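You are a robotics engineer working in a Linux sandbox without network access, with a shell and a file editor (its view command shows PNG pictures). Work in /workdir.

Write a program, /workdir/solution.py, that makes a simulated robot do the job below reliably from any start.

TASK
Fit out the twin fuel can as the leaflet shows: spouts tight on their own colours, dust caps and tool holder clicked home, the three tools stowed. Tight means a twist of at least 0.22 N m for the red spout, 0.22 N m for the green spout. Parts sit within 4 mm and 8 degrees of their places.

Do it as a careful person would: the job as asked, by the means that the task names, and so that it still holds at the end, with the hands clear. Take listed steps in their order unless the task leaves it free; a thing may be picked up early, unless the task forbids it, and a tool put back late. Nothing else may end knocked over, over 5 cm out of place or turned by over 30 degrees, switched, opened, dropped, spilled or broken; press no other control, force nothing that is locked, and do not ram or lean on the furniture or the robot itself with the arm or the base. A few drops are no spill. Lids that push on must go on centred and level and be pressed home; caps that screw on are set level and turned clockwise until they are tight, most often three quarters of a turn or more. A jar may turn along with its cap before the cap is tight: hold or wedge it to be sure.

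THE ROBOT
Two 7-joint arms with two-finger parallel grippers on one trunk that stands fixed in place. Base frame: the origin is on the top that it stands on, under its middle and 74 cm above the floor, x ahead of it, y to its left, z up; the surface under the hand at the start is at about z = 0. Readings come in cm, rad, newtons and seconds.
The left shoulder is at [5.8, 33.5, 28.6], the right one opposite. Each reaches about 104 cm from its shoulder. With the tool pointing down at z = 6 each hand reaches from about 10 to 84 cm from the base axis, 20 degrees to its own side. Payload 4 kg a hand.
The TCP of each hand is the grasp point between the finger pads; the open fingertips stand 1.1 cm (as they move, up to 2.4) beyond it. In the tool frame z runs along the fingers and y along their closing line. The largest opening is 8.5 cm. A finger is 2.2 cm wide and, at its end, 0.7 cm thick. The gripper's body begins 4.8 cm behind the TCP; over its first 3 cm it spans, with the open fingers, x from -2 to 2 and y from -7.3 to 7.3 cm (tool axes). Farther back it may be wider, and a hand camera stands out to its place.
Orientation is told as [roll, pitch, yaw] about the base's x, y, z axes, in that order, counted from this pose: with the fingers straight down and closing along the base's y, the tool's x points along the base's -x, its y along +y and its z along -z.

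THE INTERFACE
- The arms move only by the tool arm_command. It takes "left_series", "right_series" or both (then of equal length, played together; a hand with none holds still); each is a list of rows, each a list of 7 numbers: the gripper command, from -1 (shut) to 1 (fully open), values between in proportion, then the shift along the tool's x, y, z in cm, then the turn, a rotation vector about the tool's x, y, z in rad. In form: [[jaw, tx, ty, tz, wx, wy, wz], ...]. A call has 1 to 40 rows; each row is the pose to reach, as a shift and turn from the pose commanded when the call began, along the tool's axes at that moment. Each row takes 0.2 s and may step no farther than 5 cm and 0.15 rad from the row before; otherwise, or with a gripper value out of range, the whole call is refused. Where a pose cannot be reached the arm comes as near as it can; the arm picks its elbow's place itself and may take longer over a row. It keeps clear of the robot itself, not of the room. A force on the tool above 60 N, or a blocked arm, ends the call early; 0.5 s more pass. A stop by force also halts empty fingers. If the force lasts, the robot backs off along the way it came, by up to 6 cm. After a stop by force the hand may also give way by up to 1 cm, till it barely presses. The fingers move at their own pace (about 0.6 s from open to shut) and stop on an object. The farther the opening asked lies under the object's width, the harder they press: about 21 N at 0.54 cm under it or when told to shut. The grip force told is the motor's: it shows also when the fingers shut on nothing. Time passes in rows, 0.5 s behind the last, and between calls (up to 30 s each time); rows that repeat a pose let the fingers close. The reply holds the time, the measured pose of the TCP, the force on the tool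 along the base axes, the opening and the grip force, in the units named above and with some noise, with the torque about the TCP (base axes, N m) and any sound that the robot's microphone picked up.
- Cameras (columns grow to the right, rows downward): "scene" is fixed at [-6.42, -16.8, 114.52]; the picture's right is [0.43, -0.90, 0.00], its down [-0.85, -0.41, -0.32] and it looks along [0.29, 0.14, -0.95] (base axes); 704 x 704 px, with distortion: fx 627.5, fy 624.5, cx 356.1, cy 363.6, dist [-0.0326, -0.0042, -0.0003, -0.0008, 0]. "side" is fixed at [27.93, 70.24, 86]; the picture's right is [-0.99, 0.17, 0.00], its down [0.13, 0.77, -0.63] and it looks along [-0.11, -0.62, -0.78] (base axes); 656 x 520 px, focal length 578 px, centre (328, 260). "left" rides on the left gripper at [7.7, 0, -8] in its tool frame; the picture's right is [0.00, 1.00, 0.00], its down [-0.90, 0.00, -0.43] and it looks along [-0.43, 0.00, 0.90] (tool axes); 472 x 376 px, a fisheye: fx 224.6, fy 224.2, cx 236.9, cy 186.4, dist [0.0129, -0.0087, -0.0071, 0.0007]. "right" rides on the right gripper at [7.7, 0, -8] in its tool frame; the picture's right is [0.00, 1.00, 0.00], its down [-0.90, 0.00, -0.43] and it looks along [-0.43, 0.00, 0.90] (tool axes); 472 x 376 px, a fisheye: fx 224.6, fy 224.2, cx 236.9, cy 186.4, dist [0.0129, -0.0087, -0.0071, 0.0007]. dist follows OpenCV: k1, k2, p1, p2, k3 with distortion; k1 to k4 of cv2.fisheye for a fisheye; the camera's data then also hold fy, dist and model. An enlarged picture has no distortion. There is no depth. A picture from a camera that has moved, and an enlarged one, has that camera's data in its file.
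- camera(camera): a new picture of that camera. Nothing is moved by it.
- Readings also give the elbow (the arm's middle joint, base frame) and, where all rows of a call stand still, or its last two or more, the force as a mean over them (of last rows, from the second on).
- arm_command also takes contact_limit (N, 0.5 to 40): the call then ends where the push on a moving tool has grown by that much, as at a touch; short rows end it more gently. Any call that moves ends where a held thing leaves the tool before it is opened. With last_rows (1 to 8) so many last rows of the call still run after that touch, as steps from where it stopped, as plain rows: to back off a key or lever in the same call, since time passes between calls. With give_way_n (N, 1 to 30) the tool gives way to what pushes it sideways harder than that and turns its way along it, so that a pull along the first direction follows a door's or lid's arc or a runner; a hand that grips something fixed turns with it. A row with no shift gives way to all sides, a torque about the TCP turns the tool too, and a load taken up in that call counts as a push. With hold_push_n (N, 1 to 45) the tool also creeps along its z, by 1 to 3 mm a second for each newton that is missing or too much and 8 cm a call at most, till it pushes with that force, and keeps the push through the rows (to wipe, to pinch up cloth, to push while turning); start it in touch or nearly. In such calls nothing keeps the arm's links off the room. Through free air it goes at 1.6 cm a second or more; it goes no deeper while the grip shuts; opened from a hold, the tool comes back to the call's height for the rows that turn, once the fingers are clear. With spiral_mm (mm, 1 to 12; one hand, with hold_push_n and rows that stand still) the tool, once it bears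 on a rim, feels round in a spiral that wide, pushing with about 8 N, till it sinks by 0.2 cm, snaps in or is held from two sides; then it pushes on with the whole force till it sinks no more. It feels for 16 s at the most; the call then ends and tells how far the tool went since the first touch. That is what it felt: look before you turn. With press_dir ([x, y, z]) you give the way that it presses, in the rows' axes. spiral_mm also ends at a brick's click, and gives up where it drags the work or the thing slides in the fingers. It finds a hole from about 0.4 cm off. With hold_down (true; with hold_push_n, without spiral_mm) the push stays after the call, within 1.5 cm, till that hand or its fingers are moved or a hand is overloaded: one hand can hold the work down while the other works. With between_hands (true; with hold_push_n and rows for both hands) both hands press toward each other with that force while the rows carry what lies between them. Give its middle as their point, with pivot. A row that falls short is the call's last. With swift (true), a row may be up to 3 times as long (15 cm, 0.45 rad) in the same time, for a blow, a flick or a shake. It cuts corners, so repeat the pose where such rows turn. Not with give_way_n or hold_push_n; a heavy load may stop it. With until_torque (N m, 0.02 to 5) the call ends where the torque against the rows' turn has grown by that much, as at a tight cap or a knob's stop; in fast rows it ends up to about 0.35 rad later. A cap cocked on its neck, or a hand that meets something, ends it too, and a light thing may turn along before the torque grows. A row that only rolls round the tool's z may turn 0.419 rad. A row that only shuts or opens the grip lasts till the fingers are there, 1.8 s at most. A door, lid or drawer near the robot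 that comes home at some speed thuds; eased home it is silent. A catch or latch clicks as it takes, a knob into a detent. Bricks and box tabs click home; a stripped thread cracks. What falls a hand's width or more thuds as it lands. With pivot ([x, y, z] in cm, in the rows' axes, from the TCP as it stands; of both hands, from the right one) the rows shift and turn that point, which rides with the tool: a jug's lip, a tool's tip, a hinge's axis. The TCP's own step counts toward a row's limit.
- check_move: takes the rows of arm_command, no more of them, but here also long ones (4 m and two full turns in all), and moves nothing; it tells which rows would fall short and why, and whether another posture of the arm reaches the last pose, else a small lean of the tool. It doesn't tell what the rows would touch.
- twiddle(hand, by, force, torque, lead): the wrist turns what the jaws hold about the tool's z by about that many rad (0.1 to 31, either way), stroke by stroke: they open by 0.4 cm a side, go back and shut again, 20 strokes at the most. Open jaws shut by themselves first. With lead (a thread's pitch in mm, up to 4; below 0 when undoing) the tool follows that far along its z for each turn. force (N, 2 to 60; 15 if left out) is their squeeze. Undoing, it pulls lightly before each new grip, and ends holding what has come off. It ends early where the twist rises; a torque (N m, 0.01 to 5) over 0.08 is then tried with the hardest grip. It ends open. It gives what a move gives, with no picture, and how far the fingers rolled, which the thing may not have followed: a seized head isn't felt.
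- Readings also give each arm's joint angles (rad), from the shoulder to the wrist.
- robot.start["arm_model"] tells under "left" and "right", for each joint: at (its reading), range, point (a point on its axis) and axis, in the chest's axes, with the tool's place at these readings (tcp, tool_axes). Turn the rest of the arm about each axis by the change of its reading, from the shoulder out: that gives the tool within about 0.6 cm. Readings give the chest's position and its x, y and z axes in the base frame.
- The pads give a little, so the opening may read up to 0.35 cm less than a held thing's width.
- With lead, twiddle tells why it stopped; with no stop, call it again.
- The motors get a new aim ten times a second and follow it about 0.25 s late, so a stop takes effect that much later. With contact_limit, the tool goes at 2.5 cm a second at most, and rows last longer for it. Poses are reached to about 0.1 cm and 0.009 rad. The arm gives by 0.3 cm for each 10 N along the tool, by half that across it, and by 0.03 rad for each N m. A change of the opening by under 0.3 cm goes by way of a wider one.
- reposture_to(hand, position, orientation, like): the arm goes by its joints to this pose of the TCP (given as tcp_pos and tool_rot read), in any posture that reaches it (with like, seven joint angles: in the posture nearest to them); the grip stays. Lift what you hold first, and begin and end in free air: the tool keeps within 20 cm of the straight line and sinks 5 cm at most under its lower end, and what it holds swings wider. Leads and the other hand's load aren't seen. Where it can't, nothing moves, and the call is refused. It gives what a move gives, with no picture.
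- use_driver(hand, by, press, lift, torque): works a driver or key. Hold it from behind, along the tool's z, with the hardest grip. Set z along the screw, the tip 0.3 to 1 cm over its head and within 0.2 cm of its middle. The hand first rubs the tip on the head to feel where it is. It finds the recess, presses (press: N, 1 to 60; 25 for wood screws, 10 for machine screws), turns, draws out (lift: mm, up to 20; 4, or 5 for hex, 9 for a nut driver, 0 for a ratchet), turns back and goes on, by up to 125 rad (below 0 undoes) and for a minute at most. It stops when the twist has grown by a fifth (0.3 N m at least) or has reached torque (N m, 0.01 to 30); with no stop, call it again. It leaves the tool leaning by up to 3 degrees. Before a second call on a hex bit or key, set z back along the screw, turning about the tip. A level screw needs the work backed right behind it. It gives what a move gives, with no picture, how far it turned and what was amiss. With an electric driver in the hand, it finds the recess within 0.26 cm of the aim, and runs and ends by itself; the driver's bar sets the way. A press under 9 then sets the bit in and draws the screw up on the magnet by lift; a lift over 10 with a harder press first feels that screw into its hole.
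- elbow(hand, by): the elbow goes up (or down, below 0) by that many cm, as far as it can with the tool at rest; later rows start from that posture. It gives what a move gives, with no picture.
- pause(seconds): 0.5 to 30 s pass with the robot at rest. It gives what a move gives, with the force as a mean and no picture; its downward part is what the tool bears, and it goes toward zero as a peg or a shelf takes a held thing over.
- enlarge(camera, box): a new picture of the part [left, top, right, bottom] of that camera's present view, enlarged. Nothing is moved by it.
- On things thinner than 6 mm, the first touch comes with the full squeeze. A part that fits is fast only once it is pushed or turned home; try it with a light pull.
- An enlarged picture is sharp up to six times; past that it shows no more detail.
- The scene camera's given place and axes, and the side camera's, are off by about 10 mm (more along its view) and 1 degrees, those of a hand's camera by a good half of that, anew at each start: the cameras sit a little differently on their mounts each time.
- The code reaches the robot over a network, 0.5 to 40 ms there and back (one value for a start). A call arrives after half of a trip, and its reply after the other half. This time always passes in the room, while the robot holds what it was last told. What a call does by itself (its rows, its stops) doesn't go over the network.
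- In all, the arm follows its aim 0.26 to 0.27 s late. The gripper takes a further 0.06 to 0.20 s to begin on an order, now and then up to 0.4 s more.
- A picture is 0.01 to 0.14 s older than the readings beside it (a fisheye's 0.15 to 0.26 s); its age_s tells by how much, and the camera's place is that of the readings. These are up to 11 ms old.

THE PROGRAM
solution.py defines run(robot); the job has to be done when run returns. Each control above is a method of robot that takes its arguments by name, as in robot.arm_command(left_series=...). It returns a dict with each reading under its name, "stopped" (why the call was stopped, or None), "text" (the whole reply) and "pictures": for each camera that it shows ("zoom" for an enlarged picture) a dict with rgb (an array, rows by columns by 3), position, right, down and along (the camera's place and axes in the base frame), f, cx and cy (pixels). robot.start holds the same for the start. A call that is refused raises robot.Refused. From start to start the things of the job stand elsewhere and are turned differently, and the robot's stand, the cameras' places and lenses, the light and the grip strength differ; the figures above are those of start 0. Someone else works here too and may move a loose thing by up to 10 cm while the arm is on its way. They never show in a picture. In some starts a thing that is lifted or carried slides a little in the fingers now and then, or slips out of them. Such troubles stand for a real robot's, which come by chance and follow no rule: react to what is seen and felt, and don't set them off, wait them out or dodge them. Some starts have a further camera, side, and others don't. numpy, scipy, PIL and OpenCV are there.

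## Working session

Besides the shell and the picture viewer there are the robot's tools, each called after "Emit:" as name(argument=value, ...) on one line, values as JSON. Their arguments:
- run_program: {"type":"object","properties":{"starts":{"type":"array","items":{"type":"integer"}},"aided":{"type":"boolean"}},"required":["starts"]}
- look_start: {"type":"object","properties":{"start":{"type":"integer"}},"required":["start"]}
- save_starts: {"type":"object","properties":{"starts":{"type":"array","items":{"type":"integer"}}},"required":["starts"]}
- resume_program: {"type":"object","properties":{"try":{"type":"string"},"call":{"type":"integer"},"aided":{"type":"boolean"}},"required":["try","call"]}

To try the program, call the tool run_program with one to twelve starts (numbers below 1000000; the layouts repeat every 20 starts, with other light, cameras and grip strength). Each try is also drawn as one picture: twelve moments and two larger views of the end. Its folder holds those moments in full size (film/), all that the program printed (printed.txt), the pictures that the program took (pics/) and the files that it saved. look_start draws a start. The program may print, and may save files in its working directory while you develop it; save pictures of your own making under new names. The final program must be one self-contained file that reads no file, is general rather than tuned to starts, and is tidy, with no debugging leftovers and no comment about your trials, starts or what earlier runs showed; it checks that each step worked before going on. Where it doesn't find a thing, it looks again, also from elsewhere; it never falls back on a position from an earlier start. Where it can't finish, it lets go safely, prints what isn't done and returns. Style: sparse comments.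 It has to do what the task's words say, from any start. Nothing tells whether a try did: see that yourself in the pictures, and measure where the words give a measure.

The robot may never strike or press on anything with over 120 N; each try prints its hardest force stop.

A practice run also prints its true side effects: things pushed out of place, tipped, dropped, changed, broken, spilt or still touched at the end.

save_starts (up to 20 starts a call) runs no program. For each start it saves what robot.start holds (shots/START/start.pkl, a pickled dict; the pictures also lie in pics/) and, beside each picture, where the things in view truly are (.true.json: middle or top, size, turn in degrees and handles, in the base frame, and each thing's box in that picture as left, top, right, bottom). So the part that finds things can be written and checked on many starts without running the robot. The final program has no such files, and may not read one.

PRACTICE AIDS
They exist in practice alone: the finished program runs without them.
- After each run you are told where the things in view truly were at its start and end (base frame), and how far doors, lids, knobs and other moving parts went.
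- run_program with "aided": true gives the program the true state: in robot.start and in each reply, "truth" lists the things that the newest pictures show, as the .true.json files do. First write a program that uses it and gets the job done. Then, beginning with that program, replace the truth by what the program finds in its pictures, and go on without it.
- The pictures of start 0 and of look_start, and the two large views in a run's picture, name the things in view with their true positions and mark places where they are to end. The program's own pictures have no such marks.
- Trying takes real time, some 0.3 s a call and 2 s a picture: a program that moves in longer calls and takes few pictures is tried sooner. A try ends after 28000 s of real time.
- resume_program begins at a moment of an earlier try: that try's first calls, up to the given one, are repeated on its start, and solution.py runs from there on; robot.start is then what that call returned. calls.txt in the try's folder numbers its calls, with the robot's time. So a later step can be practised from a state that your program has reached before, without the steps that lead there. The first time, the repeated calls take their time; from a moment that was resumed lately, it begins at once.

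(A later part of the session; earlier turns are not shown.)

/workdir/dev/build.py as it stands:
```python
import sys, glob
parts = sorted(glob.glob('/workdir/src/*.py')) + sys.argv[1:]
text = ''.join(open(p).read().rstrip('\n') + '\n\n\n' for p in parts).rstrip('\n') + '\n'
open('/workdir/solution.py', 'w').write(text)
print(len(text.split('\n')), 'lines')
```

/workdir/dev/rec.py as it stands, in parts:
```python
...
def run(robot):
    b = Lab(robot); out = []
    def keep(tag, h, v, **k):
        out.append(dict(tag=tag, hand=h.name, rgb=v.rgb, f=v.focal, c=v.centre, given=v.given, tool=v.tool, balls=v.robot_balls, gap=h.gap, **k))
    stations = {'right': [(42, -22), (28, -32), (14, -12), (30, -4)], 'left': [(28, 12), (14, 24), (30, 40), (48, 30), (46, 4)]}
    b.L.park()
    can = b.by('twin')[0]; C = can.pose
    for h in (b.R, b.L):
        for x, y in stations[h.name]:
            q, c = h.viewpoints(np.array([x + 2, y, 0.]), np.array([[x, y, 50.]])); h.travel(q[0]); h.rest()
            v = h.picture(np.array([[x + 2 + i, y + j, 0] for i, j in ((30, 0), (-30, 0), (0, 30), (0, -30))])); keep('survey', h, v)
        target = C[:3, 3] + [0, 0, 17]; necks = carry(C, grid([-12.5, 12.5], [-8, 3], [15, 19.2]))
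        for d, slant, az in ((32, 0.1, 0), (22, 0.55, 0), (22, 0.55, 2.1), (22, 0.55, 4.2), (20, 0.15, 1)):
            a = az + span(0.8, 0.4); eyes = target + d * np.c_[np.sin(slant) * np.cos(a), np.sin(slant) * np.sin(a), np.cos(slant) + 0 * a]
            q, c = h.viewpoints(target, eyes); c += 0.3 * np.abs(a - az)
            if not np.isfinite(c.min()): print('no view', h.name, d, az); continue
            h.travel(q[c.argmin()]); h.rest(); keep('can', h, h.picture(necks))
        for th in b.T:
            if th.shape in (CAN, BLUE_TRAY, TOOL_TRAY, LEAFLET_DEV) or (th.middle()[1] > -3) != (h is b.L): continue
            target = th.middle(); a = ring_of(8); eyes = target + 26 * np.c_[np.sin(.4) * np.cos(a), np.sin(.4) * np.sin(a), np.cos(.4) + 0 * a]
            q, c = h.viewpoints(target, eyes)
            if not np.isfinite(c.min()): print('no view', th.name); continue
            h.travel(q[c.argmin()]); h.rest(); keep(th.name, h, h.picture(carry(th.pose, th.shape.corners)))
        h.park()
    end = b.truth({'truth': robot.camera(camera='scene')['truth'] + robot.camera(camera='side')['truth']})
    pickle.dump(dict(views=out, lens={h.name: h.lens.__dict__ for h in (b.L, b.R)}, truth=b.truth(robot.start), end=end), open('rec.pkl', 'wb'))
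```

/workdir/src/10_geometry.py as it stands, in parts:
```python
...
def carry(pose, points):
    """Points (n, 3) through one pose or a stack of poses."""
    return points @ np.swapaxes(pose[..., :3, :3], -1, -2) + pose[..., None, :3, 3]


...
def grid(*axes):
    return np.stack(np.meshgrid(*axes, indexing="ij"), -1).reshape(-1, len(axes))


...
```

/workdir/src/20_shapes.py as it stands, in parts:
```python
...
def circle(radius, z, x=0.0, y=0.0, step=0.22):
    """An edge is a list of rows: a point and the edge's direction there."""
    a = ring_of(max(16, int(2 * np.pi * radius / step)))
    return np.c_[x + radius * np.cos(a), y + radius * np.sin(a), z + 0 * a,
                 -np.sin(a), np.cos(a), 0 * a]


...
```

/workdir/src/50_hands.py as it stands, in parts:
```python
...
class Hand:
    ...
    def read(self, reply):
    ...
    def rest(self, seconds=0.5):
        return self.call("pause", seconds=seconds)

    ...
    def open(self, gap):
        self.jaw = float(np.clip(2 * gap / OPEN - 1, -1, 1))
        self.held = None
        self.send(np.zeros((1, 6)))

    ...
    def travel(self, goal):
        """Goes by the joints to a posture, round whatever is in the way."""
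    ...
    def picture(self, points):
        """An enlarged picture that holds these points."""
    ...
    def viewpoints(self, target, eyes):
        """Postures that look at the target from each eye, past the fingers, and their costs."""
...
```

View /tmp/v.png

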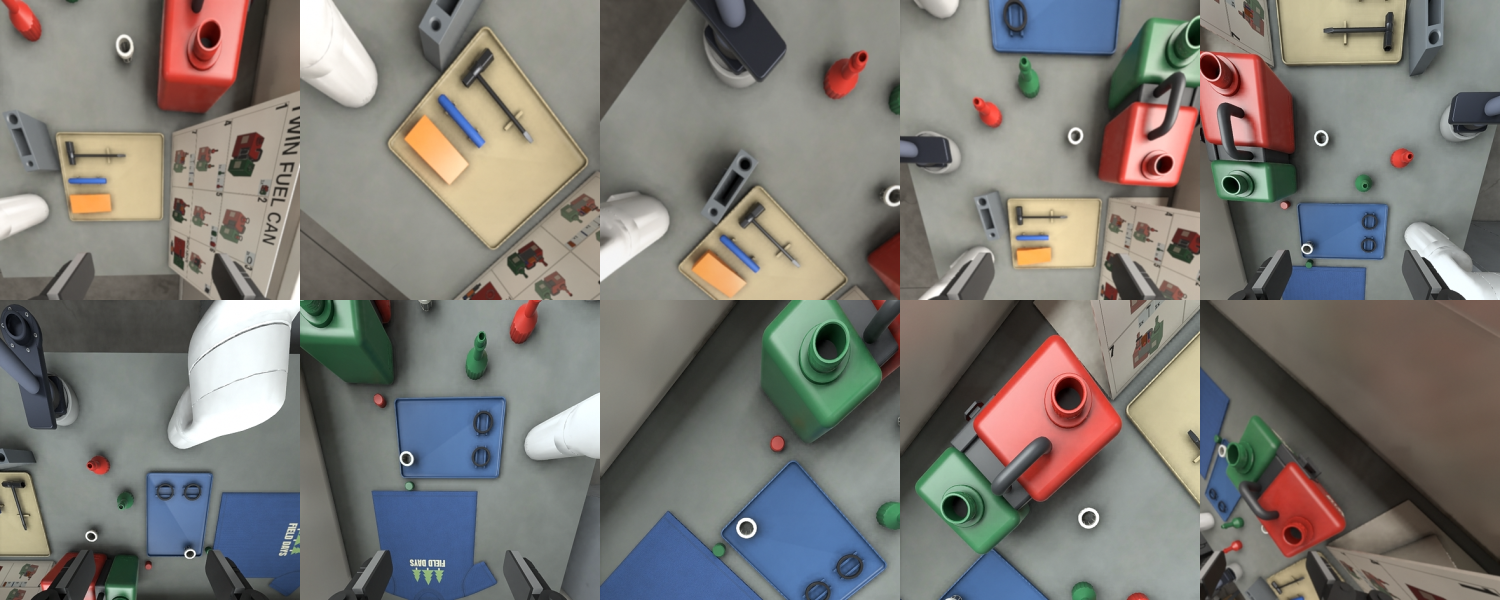

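```bash
cd /workdir; for d in runs/022_start1 runs/023_start1[02] runs/024_start1[02]; do echo $d; stat -c '%y %n' $d/solution.py $d/pics/* $d/film.png $d/printed.txt $d/*.pkl 2>/dev/null | sort | sed -n '1p;2p;$p' | cut -c12-19,36-; done; ls runs/024_start10/pics | head -30 | tr '\n' ' '; du -sh runs
```

```text
runs/022_start1
00:00:00 runs/022_start1/film.png
00:00:00 runs/022_start1/pics/364_scene.json
17:44:32 runs/022_start1/printed.txt
runs/023_start10
00:00:00 runs/023_start10/film.png
00:00:00 runs/023_start10/pics/000_left.json
17:51:36 runs/023_start10/printed.txt
runs/023_start12
00:00:00 runs/023_start12/film.png
00:00:00 runs/023_start12/pics/000_left.json
17:51:41 runs/023_start12/printed.txt
runs/024_start10
00:00:00 runs/024_start10/film.png
00:00:00 runs/024_start10/pics/000_left.json
17:56:47 runs/024_start10/rec.pkl
runs/024_start12
00:00:00 runs/024_start12/film.png
00:00:00 runs/024_start12/pics/000_left.json
17:56:47 runs/024_start12/rec.pkl
000_left.json 000_left.png 000_right.json 000_right.png 000_scene.json 000_scene.png 000_side.json 000_side.png 006_zoom.json 006_zoom.png 009_zoom.json 009_zoom.png 013_zoom.json 013_zoom.png 016_zoom.json 016_zoom.png 020_zoom.json 020_zoom.png 024_zoom.json 024_zoom.png 028_zoom.json 028_zoom.png 033_zoom.json 033_zoom.png 037_zoom.json 037_zoom.png 040_zoom.json 040_zoom.png 044_zoom.json 044_zoom.png 286M	runs
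```

```bash
cd /workdir; python3 - <<'EOF'
s=open('dev/rec.py').read()
s=s.replace("v = h.picture(np.array([[x + 2 + i, y + j, 0] for i, j in ((30, 0), (-30, 0), (0, 30), (0, -30))]))","v = h.picture(circle(31, 0, x + 2, y, 12)[:, :3])")
s=s.replace("        target = C[:3, 3] + [0, 0, 17]","""        for eye in ([[40, 12, 50], [44, 20, 27]] if h is b.L else [[36, -22, 48]]):
            target = np.array([66., eye[1], 20]); q, c = h.viewpoints(target, np.array([eye], float))
            if np.isfinite(c[0]): h.travel(q[0]); h.rest(); keep('wall', h, h.picture(target + grid([-6, 6], [-14, 14], [-18, 14])))
        target = C[:3, 3] + [0, 0, 17]""")
s=s.replace("for d, slant, az in ((32, 0.1, 0), (22, 0.55, 0), (22, 0.55, 2.1), (22, 0.55, 4.2), (20, 0.15, 1)):","for d, slant, az in ((32, 0.1, 0), (22, 0.55, 0), (22, 0.55, 2.1), (22, 0.55, 4.2)):")
s=s.replace("necks = carry(C, grid([-12.5, 12.5], [-8, 3], [15, 19.2]))","necks = carry(C, grid([-13.3, 13.3], [-7, 7], [16]))")
open('dev/rec.py','w').write(s)
EOF
python3 dev/build.py dev/world.py dev/phys.py dev/rec.py
```

```text
1029 lines
```

Emit:
run_program(starts=[20,23,26,28,31,33,35,36,37,39], aided=true)

```text
start 20: the program ran to its end; ended at 181 s after 107 calls; force stops 0; side effects: none; picture: runs/025_start20/film.png
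truly, at the start (base frame, cm): twin fuel can middle [34.5, 6.7, 10.8], turned -89.0 degrees; sealing ring middle [20.8, 37.9, 1.5], turned -91.0 degrees; neck strainer middle [47.4, 36.4, 1.8], turned -81.0 degrees; sealing ring middle [20.6, 29.5, 1.5], turned -91.0 degrees; neck strainer middle [41.6, 31.0, 2.2], turned 103.0 degrees; pocket wedge middle [25.0, -30.3, 2.0], turned -87.0 degrees; timber crayon middle [24.3, -23.9, 2.0], turned -87.0 degrees; black plug spanner middle [27.1, -16.5, 1.5], turned -87.0 degrees; red spout middle [13.7, 12.8, 5.0], turned -86.0 degrees; red dust cap middle [45.9, -3.6, 1.1], turned -90.0 degrees; green spout middle [19.0, 5.6, 5.0], turned 79.0 degrees; green dust cap middle [46.6, 7.0, 1.1], turned -110.0 degrees; tool holder middle [36.4, -27.4, 5.3], turned -96.0 degrees; fuel can leaflet middle [58.1, -33.0, 13.3], turned -90.0 degrees; beige tool tray middle [31.5, -23.3, 0.8], turned -87.0 degrees; blue fittings tray middle [29.6, 33.5, 0.6], turned -91.0 degrees
truly, at the end (base frame, cm): twin fuel can middle [34.5, 6.7, 10.8], turned -89.0 degrees; sealing ring middle [20.8, 37.9, 1.5], turned -91.0 degrees; neck strainer middle [47.4, 36.4, 1.8], turned -81.0 degrees; sealing ring middle [20.6, 29.5, 1.5], turned -91.0 degrees; neck strainer middle [41.6, 31.0, 2.2], turned 103.0 degrees; pocket wedge middle [25.0, -30.3, 2.0], turned -87.0 degrees; timber crayon middle [24.3, -23.9, 2.0], turned -87.0 degrees; black plug spanner middle [27.1, -16.5, 1.5], turned -87.0 degrees; red spout middle [13.7, 12.8, 5.0], turned -86.0 degrees; red dust cap middle [45.9, -3.6, 1.1], turned -90.0 degrees; green spout middle [19.0, 5.6, 5.0], turned 79.0 degrees; green dust cap middle [46.6, 7.0, 1.1], turned -110.0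 degrees; tool holder middle [36.4, -27.4, 5.3], turned -96.0 degrees

start 23: the program ran to its end; ended at 185 s after 108 calls; force stops 0; side effects: none; picture: runs/025_start23/film.png
truly, at the start (base frame, cm): twin fuel can middle [34.1, 0.3, 10.8], turned 115.0 degrees; sealing ring middle [17.7, 31.7, 1.5], turned -90.0 degrees; neck strainer middle [17.6, 5.6, 1.8], turned 176.0 degrees; sealing ring middle [17.7, 23.3, 1.5], turned -90.0 degrees; neck strainer middle [16.7, -11.7, 1.8], turned 52.0 degrees; pocket wedge middle [20.2, -36.8, 2.0], turned -88.0 degrees; timber crayon middle [19.6, -30.4, 2.0], turned -88.0 degrees; black plug spanner middle [22.5, -23.1, 1.5], turned -88.0 degrees; red spout middle [26.4, 34.7, 5.4], turned 137.0 degrees; red dust cap middle [35.0, 38.8, 1.1], turned -101.0 degrees; green spout middle [15.2, 12.1, 5.0], turned -7.0 degrees; green dust cap middle [26.5, 24.4, 1.5], turned 111.0 degrees; tool holder middle [37.6, -27.9, 5.3], turned -107.0 degrees; blue fittings tray middle [26.6, 27.5, 0.6], turned -90.0 degrees; beige tool tray middle [26.8, -30.0, 0.8], turned -88.0 degrees; fuel can leaflet middle [53.1, -38.0, 13.3], turned -90.0 degrees
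truly, at the end (base frame, cm): twin fuel can middle [34.1, 0.3, 10.8], turned 115.0 degrees; sealing ring middle [17.7, 31.7, 1.5], turned -90.0 degrees; neck strainer middle [17.6, 5.6, 1.8], turned 176.0 degrees; sealing ring middle [17.7, 23.3, 1.5], turned -90.0 degrees; neck strainer middle [16.7, -11.7, 1.8], turned 52.0 degrees; pocket wedge middle [20.2, -36.8, 2.0], turned -88.0 degrees; timber crayon middle [19.6, -30.4, 2.0], turned -88.0 degrees; black plug spanner middle [22.5, -23.1, 1.5], turned -88.0 degrees; red spout middle [26.4, 34.7, 5.4], turned 137.0 degrees; red dust cap middle [35.0, 38.8, 1.1], turned -101.0 degrees; green spout middle [15.2, 12.1, 5.0], turned -7.0 degrees; green dust cap middle [26.5, 24.4, 1.5], turned 111.0 degrees; tool holder middle [37.6, -27.9, 5.3], turned -107.0 degrees; blue t-shirt middle [34.6, 64.6, 0.2]

start 26: the program ran to its end; ended at 169 s after 105 calls; force stops 0; side effects: none; picture: runs/025_start26/film.png
truly, at the start (base frame, cm): twin fuel can middle [49.2, -9.5, 10.8], turned -15.0 degrees; sealing ring middle [22.7, 26.7, 1.5], turned -90.0 degrees; neck strainer middle [7.2, 22.9, 1.8], turned -52.0 degrees; sealing ring middle [22.7, 18.3, 1.5], turned -90.0 degrees; neck strainer middle [29.0, 6.1, 1.8], turned -93.0 degrees; pocket wedge middle [24.9, -41.2, 2.0], turned -89.0 degrees; timber crayon middle [24.5, -34.8, 2.0], turned -89.0 degrees; black plug spanner middle [27.6, -27.5, 1.5], turned -89.0 degrees; red spout middle [49.2, 21.1, 5.0], turned 29.0 degrees; red dust cap middle [50.3, 28.7, 1.1], turned -77.0 degrees; green spout middle [16.7, 6.2, 5.0], turned -127.0 degrees; green dust cap middle [47.8, 6.5, 1.1], turned 63.0 degrees; tool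 holder middle [38.6, -37.8, 5.3], turned -179.0 degrees; beige tool tray middle [31.7, -34.5, 0.8], turned -89.0 degrees; fuel can leaflet middle [58.1, -43.0, 13.3], turned -90.0 degrees
truly, at the end (base frame, cm): twin fuel can middle [49.2, -9.5, 10.8], turned -15.0 degrees; sealing ring middle [22.7, 26.7, 1.5], turned -90.0 degrees; neck strainer middle [7.2, 22.9, 1.8], turned -52.0 degrees; sealing ring middle [22.7, 18.3, 1.5], turned -90.0 degrees; neck strainer middle [29.0, 6.1, 1.8], turned -93.0 degrees; pocket wedge middle [24.9, -41.2, 2.0], turned -89.0 degrees; timber crayon middle [24.5, -34.8, 2.0], turned -89.0 degrees; black plug spanner middle [27.6, -27.5, 1.5], turned -89.0 degrees; red spout middle [49.2, 21.1, 5.0], turned 29.0 degrees; red dust cap middle [50.3, 28.7, 1.1], turned -77.0 degrees; green spout middle [16.7, 6.2, 5.0], turned -127.0 degrees; green dust cap middle [47.8, 6.5, 1.1], turned 63.0 degrees; tool holder middle [38.6, -37.8, 5.3], turned -179.0 degrees; blue t-shirt middle [39.6, 59.6, 0.2]

start 28: the program ran to its end; ended at 170 s after 106 calls; force stops 0; side effects: none; picture: runs/025_start28/film.png
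truly, at the start (base frame, cm): twin fuel can middle [45.5, 9.1, 10.8], turned 137.0 degrees; sealing ring middle [27.7, 41.7, 1.5], turned -90.0 degrees; neck strainer middle [34.9, 30.4, 2.2], turned -7.0 degrees; sealing ring middle [27.7, 33.3, 1.5], turned -90.0 degrees; neck strainer middle [20.3, 24.9, 1.8], turned 142.0 degrees; pocket wedge middle [29.7, -26.1, 2.0], turned -90.0 degrees; timber crayon middle [29.4, -19.7, 2.0], turned -90.0 degrees; black plug spanner middle [32.6, -12.4, 1.5], turned -90.0 degrees; red spout middle [14.9, 39.4, 5.0], turned -126.0 degrees; red dust cap middle [26.2, 19.1, 1.1], turned -73.0 degrees; green spout middle [47.6, 36.6, 5.4], turned -84.0 degrees; green dust cap middle [55.2, 32.2, 1.1], turned 89.0 degrees; tool holder middle [46.7, -20.9, 5.3], turned -90.0 degrees; fuel can leaflet middle [63.1, -28.0, 13.3], turned -90.0 degrees; blue fittings tray middle [36.6, 37.5, 0.6], turned -90.0 degrees; beige tool tray middle [36.6, -19.5, 0.8], turned -90.0 degrees
truly, at the end (base frame, cm): twin fuel can middle [45.5, 9.1, 10.8], turned 137.0 degrees; sealing ring middle [27.7, 41.7, 1.5], turned -90.0 degrees; neck strainer middle [34.9, 30.4, 2.2], turned -7.0 degrees; sealing ring middle [27.7, 33.3, 1.5], turned -90.0 degrees; neck strainer middle [20.3, 24.9, 1.8], turned 142.0 degrees; pocket wedge middle [29.7, -26.1, 2.0], turned -90.0 degrees; timber crayon middle [29.4, -19.7, 2.0], turned -90.0 degrees; black plug spanner middle [32.6, -12.4, 1.5], turned -90.0 degrees; red spout middle [14.9, 39.4, 5.0], turned -126.0 degrees; red dust cap middle [26.2, 19.1, 1.1], turned -73.0 degrees; green spout middle [47.6, 36.6, 5.4], turned -84.0 degrees; green dust cap middle [55.2, 32.2, 1.1], turned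 89.0 degrees; tool holder middle [46.7, -20.9, 5.3], turned -90.0 degrees

start 31: the program ran to its end; ended at 192 s after 108 calls; force stops 0; side effects: none; picture: runs/025_start31/film.png
truly, at the start (base frame, cm): twin fuel can middle [26.0, -4.9, 10.8], turned -88.0 degrees; sealing ring middle [17.7, 26.7, 1.5], turned -90.0 degrees; neck strainer middle [9.6, 7.0, 1.8], turned 129.0 degrees; sealing ring middle [17.7, 18.3, 1.5], turned -90.0 degrees; neck strainer middle [29.4, 27.4, 2.2], turned 49.0 degrees; pocket wedge middle [19.8, -42.3, 2.0], turned -90.0 degrees; timber crayon middle [19.3, -35.9, 2.0], turned -90.0 degrees; black plug spanner middle [22.5, -28.6, 1.5], turned -90.0 degrees; red spout middle [36.8, 19.8, 5.4], turned 105.0 degrees; red dust cap middle [13.2, -2.5, 1.1], turned 79.0 degrees; green spout middle [40.3, 0.1, 5.0], turned 164.0 degrees; green dust cap middle [45.3, 7.5, 1.1], turned -135.0 degrees; tool holder middle [46.0, -12.1, 4.9], turned -69.0 degrees; fuel can leaflet middle [53.1, -43.0, 13.3], turned -90.0 degrees; beige tool tray middle [26.6, -35.7, 0.8], turned -90.0 degrees
truly, at the end (base frame, cm): twin fuel can middle [26.0, -4.9, 10.8], turned -88.0 degrees; sealing ring middle [17.7, 26.7, 1.5], turned -90.0 degrees; neck strainer middle [9.6, 7.0, 1.8], turned 129.0 degrees; sealing ring middle [17.7, 18.3, 1.5], turned -90.0 degrees; neck strainer middle [29.4, 27.4, 2.2], turned 49.0 degrees; pocket wedge middle [19.8, -42.3, 2.0], turned -90.0 degrees; timber crayon middle [19.3, -35.9, 2.0], turned -90.0 degrees; black plug spanner middle [22.5, -28.6, 1.5], turned -90.0 degrees; red spout middle [36.8, 19.8, 5.4], turned 105.0 degrees; red dust cap middle [13.2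, -2.5, 1.1], turned 79.0 degrees; green spout middle [40.3, 0.1, 5.0], turned 164.0 degrees; green dust cap middle [45.3, 7.5, 1.1], turned -135.0 degrees; tool holder middle [46.0, -12.1, 4.9], turned -69.0 degrees; blue t-shirt middle [34.6, 59.6, 0.2]

start 33: the program ran to its end; ended at 176 s after 106 calls; force stops 0; side effects: none; picture: runs/025_start33/film.png
truly, at the start (base frame, cm): twin fuel can middle [30.5, 3.7, 10.8], turned 88.0 degrees; sealing ring middle [27.7, 36.7, 1.5], turned -90.0 degrees; neck strainer middle [45.6, 25.7, 2.2], turned 144.0 degrees; sealing ring middle [27.7, 28.3, 1.5], turned -90.0 degrees; neck strainer middle [53.3, 15.4, 1.8], turned 85.0 degrees; pocket wedge middle [29.7, -31.1, 2.0], turned -90.0 degrees; timber crayon middle [29.4, -24.7, 2.0], turned -90.0 degrees; black plug spanner middle [32.5, -17.4, 1.5], turned -90.0 degrees; red spout middle [54.9, 33.4, 5.0], turned 123.0 degrees; red dust cap middle [44.6, 11.4, 1.1], turned 24.0 degrees; green spout middle [15.8, 36.4, 5.0], turned 132.0 degrees; green dust cap middle [31.5, 20.6, 1.1], turned 69.0 degrees; tool holder middle [42.1, -30.4, 5.3], turned -102.0 degrees; blue fittings tray middle [36.6, 32.5, 0.6], turned -90.0 degrees; beige tool tray middle [36.6, -24.5, 0.8], turned -90.0 degrees
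truly, at the end (base frame, cm): twin fuel can middle [30.5, 3.7, 10.8], turned 88.0 degrees; sealing ring middle [27.7, 36.7, 1.5], turned -90.0 degrees; neck strainer middle [45.6, 25.7, 2.2], turned 144.0 degrees; sealing ring middle [27.7, 28.3, 1.5], turned -90.0 degrees; neck strainer middle [53.3, 15.4, 1.8], turned 85.0 degrees; pocket wedge middle [29.7, -31.1, 2.0], turned -90.0 degrees; timber crayon middle [29.4, -24.7, 2.0], turned -90.0 degrees; black plug spanner middle [32.5, -17.4, 1.5], turned -90.0 degrees; red spout middle [54.9, 33.4, 5.0], turned 123.0 degrees; red dust cap middle [44.6, 11.4, 1.1], turned 24.0 degrees; green spout middle [15.8, 36.4, 5.0], turned 132.0 degrees; green dust cap middle [31.5, 20.6, 1.1], turned 69.0 degrees; tool holder middle [42.1, -30.4, 5.3], turned -102.0 degrees

start 35: the program ran to its end; ended at 188 s after 108 calls; force stops 0; side effects: none; picture: runs/025_start35/film.png
truly, at the start (base frame, cm): twin fuel can middle [30.1, 5.2, 10.8], turned -89.0 degrees; sealing ring middle [17.7, 36.7, 1.5], turned -90.0 degrees; neck strainer middle [10.2, 23.9, 1.8], turned 9.0 degrees; sealing ring middle [17.7, 28.3, 1.5], turned -90.0 degrees; neck strainer middle [30.5, 38.8, 2.2], turned -100.0 degrees; pocket wedge middle [19.7, -31.1, 2.0], turned -90.0 degrees; timber crayon middle [19.4, -24.7, 2.0], turned -90.0 degrees; black plug spanner middle [22.5, -17.4, 1.5], turned -90.0 degrees; red spout middle [42.8, 18.0, 5.0], turned 110.0 degrees; red dust cap middle [28.8, 44.3, 1.1], turned 103.0 degrees; green spout middle [13.9, 17.0, 5.0], turned 99.0 degrees; green dust cap middle [45.0, 40.3, 1.1], turned 15.0 degrees; tool holder middle [33.4, -30.9, 5.3], turned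 144.0 degrees; blue fittings tray middle [26.6, 32.5, 0.6], turned -90.0 degrees; fuel can leaflet middle [53.0, -33.8, 13.3], turned -89.0 degrees
truly, at the end (base frame, cm): twin fuel can middle [30.1, 5.2, 10.8], turned -89.0 degrees; sealing ring middle [17.7, 36.7, 1.5], turned -90.0 degrees; neck strainer middle [10.2, 23.9, 1.8], turned 9.0 degrees; sealing ring middle [17.7, 28.3, 1.5], turned -90.0 degrees; neck strainer middle [30.5, 38.8, 2.2], turned -100.0 degrees; pocket wedge middle [19.7, -31.1, 2.0], turned -90.0 degrees; timber crayon middle [19.4, -24.7, 2.0], turned -90.0 degrees; black plug spanner middle [22.5, -17.4, 1.5], turned -90.0 degrees; red spout middle [42.8, 18.0, 5.0], turned 110.0 degrees; red dust cap middle [28.8, 44.3, 1.1], turned 103.0 degrees; green spout middle [13.9, 17.0, 5.0], turned 99.0 degrees; green dust cap middle [45.0, 40.3, 1.1], turned 15.0 degrees; tool holder middle [33.4, -30.9, 5.3], turned 144.0 degrees; blue t-shirt middle [34.6, 69.6, 0.2]

start 36: the program ran to its end; ended at 179 s after 107 calls; force stops 0; side effects: none; picture: runs/025_start36/film.png
truly, at the start (base frame, cm): twin fuel can middle [31.6, 3.5, 10.8], turned -85.0 degrees; sealing ring middle [19.9, 38.1, 1.5], turned -92.0 degrees; neck strainer middle [57.2, 12.8, 1.8], turned -169.0 degrees; sealing ring middle [19.5, 29.7, 1.5], turned -92.0 degrees; neck strainer middle [18.0, 10.5, 1.8], turned -129.0 degrees; pocket wedge middle [24.7, -31.1, 2.0], turned -90.0 degrees; timber crayon middle [24.4, -24.7, 2.0], turned -90.0 degrees; black plug spanner middle [27.6, -17.4, 1.5], turned -90.0 degrees; red spout middle [17.0, 18.3, 5.0], turned -13.0 degrees; red dust cap middle [43.9, 11.5, 1.1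], turned 117.0 degrees; green spout middle [49.7, 35.7, 5.0], turned 130.0 degrees; green dust cap middle [50.4, 11.9, 1.1], turned 133.0 degrees; tool holder middle [41.0, -27.8, 5.3], turned -69.0 degrees; fuel can leaflet middle [58.1, -33.0, 13.3], turned -90.0 degrees; beige tool tray middle [31.6, -24.5, 0.8], turned -90.0 degrees; blue fittings tray middle [28.6, 33.5, 0.6], turned -92.0 degrees
truly, at the end (base frame, cm): twin fuel can middle [31.6, 3.5, 10.8], turned -85.0 degrees; sealing ring middle [19.9, 38.1, 1.5], turned -92.0 degrees; neck strainer middle [57.2, 12.8, 1.8], turned -169.0 degrees; sealing ring middle [19.5, 29.7, 1.5], turned -92.0 degrees; neck strainer middle [18.0, 10.5, 1.8], turned -129.0 degrees; pocket wedge middle [24.7, -31.1, 2.0], turned -90.0 degrees; timber crayon middle [24.4, -24.7, 2.0], turned -90.0 degrees; black plug spanner middle [27.6, -17.4, 1.5], turned -90.0 degrees; red spout middle [17.0, 18.3, 5.0], turned -13.0 degrees; red dust cap middle [43.9, 11.5, 1.1], turned 117.0 degrees; green spout middle [49.7, 35.7, 5.0], turned 130.0 degrees; green dust cap middle [50.4, 11.9, 1.1], turned 133.0 degrees; tool holder middle [41.0, -27.8, 5.3], turned -69.0 degrees

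start 37: the program ran to its end; ended at 176 s after 106 calls; force stops 0; side effects: none; picture: runs/025_start37/film.png
truly, at the start (base frame, cm): twin fuel can middle [36.8, 12.2, 10.8], turned -87.0 degrees; sealing ring middle [27.7, 41.7, 1.5], turned -90.0 degrees; neck strainer middle [18.0, 35.8, 1.8], turned -165.0 degrees; sealing ring middle [27.7, 33.3, 1.5], turned -90.0 degrees; neck strainer middle [54.5, 38.8, 1.8], turned -2.0 degrees; pocket wedge middle [29.4, -27.4, 2.0], turned -90.0 degrees; timber crayon middle [29.1, -20.9, 2.0], turned -90.0 degrees; black plug spanner middle [32.3, -13.7, 1.5], turned -90.0 degrees; red spout middle [40.9, 44.3, 5.4], turned -1.0 degrees; red dust cap middle [23.9, 19.6, 1.1], turned -92.0 degrees; green spout middle [53.9, 6.9, 5.0], turned -75.0 degrees; green dust cap middle [37.4, 35.8, 1.5], turned 61.0 degrees; tool holder middle [45.0, -26.4, 5.3], turned 104.0 degrees; blue fittings tray middle [36.6, 37.5, 0.6], turned -90.0 degrees; beige tool tray middle [36.3, -20.8, 0.8], turned -90.0 degrees; fuel can leaflet middle [63.1, -28.0, 13.3], turned -90.0 degrees
truly, at the end (base frame, cm): twin fuel can middle [36.8, 12.2, 10.8], turned -87.0 degrees; sealing ring middle [27.7, 41.7, 1.5], turned -90.0 degrees; neck strainer middle [18.0, 35.8, 1.8], turned -165.0 degrees; sealing ring middle [27.7, 33.3, 1.5], turned -90.0 degrees; neck strainer middle [54.5, 38.8, 1.8], turned -2.0 degrees; pocket wedge middle [29.4, -27.4, 2.0], turned -90.0 degrees; timber crayon middle [29.1, -20.9, 2.0], turned -90.0 degrees; black plug spanner middle [32.3, -13.7, 1.5], turned -90.0 degrees; red spout middle [40.9, 44.3, 5.4], turned -1.0 degrees; red dust cap middle [23.9, 19.6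, 1.1], turned -92.0 degrees; green spout middle [53.9, 6.9, 5.0], turned -75.0 degrees; green dust cap middle [37.4, 35.8, 1.5], turned 61.0 degrees; tool holder middle [45.0, -26.4, 5.3], turned 104.0 degrees

start 39: the program ran to its end; ended at 177 s after 106 calls; force stops 0; side effects: none; picture: runs/025_start39/film.png
truly, at the start (base frame, cm): twin fuel can middle [39.8, -4.5, 10.8], turned -79.0 degrees; sealing ring middle [26.7, 27.3, 1.5], turned -91.0 degrees; neck strainer middle [39.3, 26.9, 2.2], turned 176.0 degrees; sealing ring middle [26.5, 18.9, 1.5], turned -91.0 degrees; neck strainer middle [39.0, 19.9, 2.2], turned -154.0 degrees; pocket wedge middle [30.1, -41.7, 2.0], turned -88.0 degrees; timber crayon middle [29.5, -35.3, 2.0], turned -88.0 degrees; black plug spanner middle [32.5, -28.0, 1.5], turned -88.0 degrees; red spout middle [55.6, -7.0, 5.0], turned -12.0 degrees; red dust cap middle [55.4, 13.4, 1.1], turned -51.0 degrees; green spout middle [47.2, 19.6, 5.4], turned -53.0 degrees; green dust cap middle [62.0, 20.6, 1.1], turned -134.0 degrees; tool holder middle [44.5, -39.4, 5.3], turned -68.0 degrees; beige tool tray middle [36.7, -34.9, 0.8], turned -88.0 degrees; fuel can leaflet middle [63.1, -43.0, 13.3], turned -90.0 degrees; blue fittings tray middle [35.5, 23.0, 0.6], turned -91.0 degrees
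truly, at the end (base frame, cm): twin fuel can middle [39.8, -4.5, 10.8], turned -79.0 degrees; sealing ring middle [26.7, 27.3, 1.5], turned -91.0 degrees; neck strainer middle [39.3, 26.9, 2.2], turned 176.0 degrees; sealing ring middle [26.5, 18.9, 1.5], turned -91.0 degrees; neck strainer middle [39.0, 19.9, 2.2], turned -154.0 degrees; pocket wedge middle [30.1, -41.7, 2.0], turned -88.0 degrees; timber crayon middle [29.5, -35.3, 2.0], turned -88.0 degrees; black plug spanner middle [32.5, -28.0, 1.5], turned -88.0 degrees; red spout middle [55.6, -7.0, 5.0], turned -12.0 degrees; red dust cap middle [55.4, 13.4, 1.1], turned -51.0 degrees; green spout middle [47.2, 19.6, 5.4], turned -53.0 degrees; green dust cap middle [62.0, 20.6, 1.1], turned -134.0 degrees; tool holder middle [44.5, -39.4, 5.3], turned -68.0 degrees
```

```bash
cd /workdir; stat -c '%y %n' runs/025*/printed.txt | cut -c12-19,36-; cat runs/025*/printed.txt
```

```text
17:59:47 runs/025_start20/printed.txt
18:00:23 runs/025_start23/printed.txt
17:59:47 runs/025_start26/printed.txt
18:00:57 runs/025_start28/printed.txt
18:00:26 runs/025_start31/printed.txt
18:00:23 runs/025_start33/printed.txt
17:59:50 runs/025_start35/printed.txt
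17:59:46 runs/025_start36/printed.txt
18:00:23 runs/025_start37/printed.txt
18:00:59 runs/025_start39/printed.txt
```

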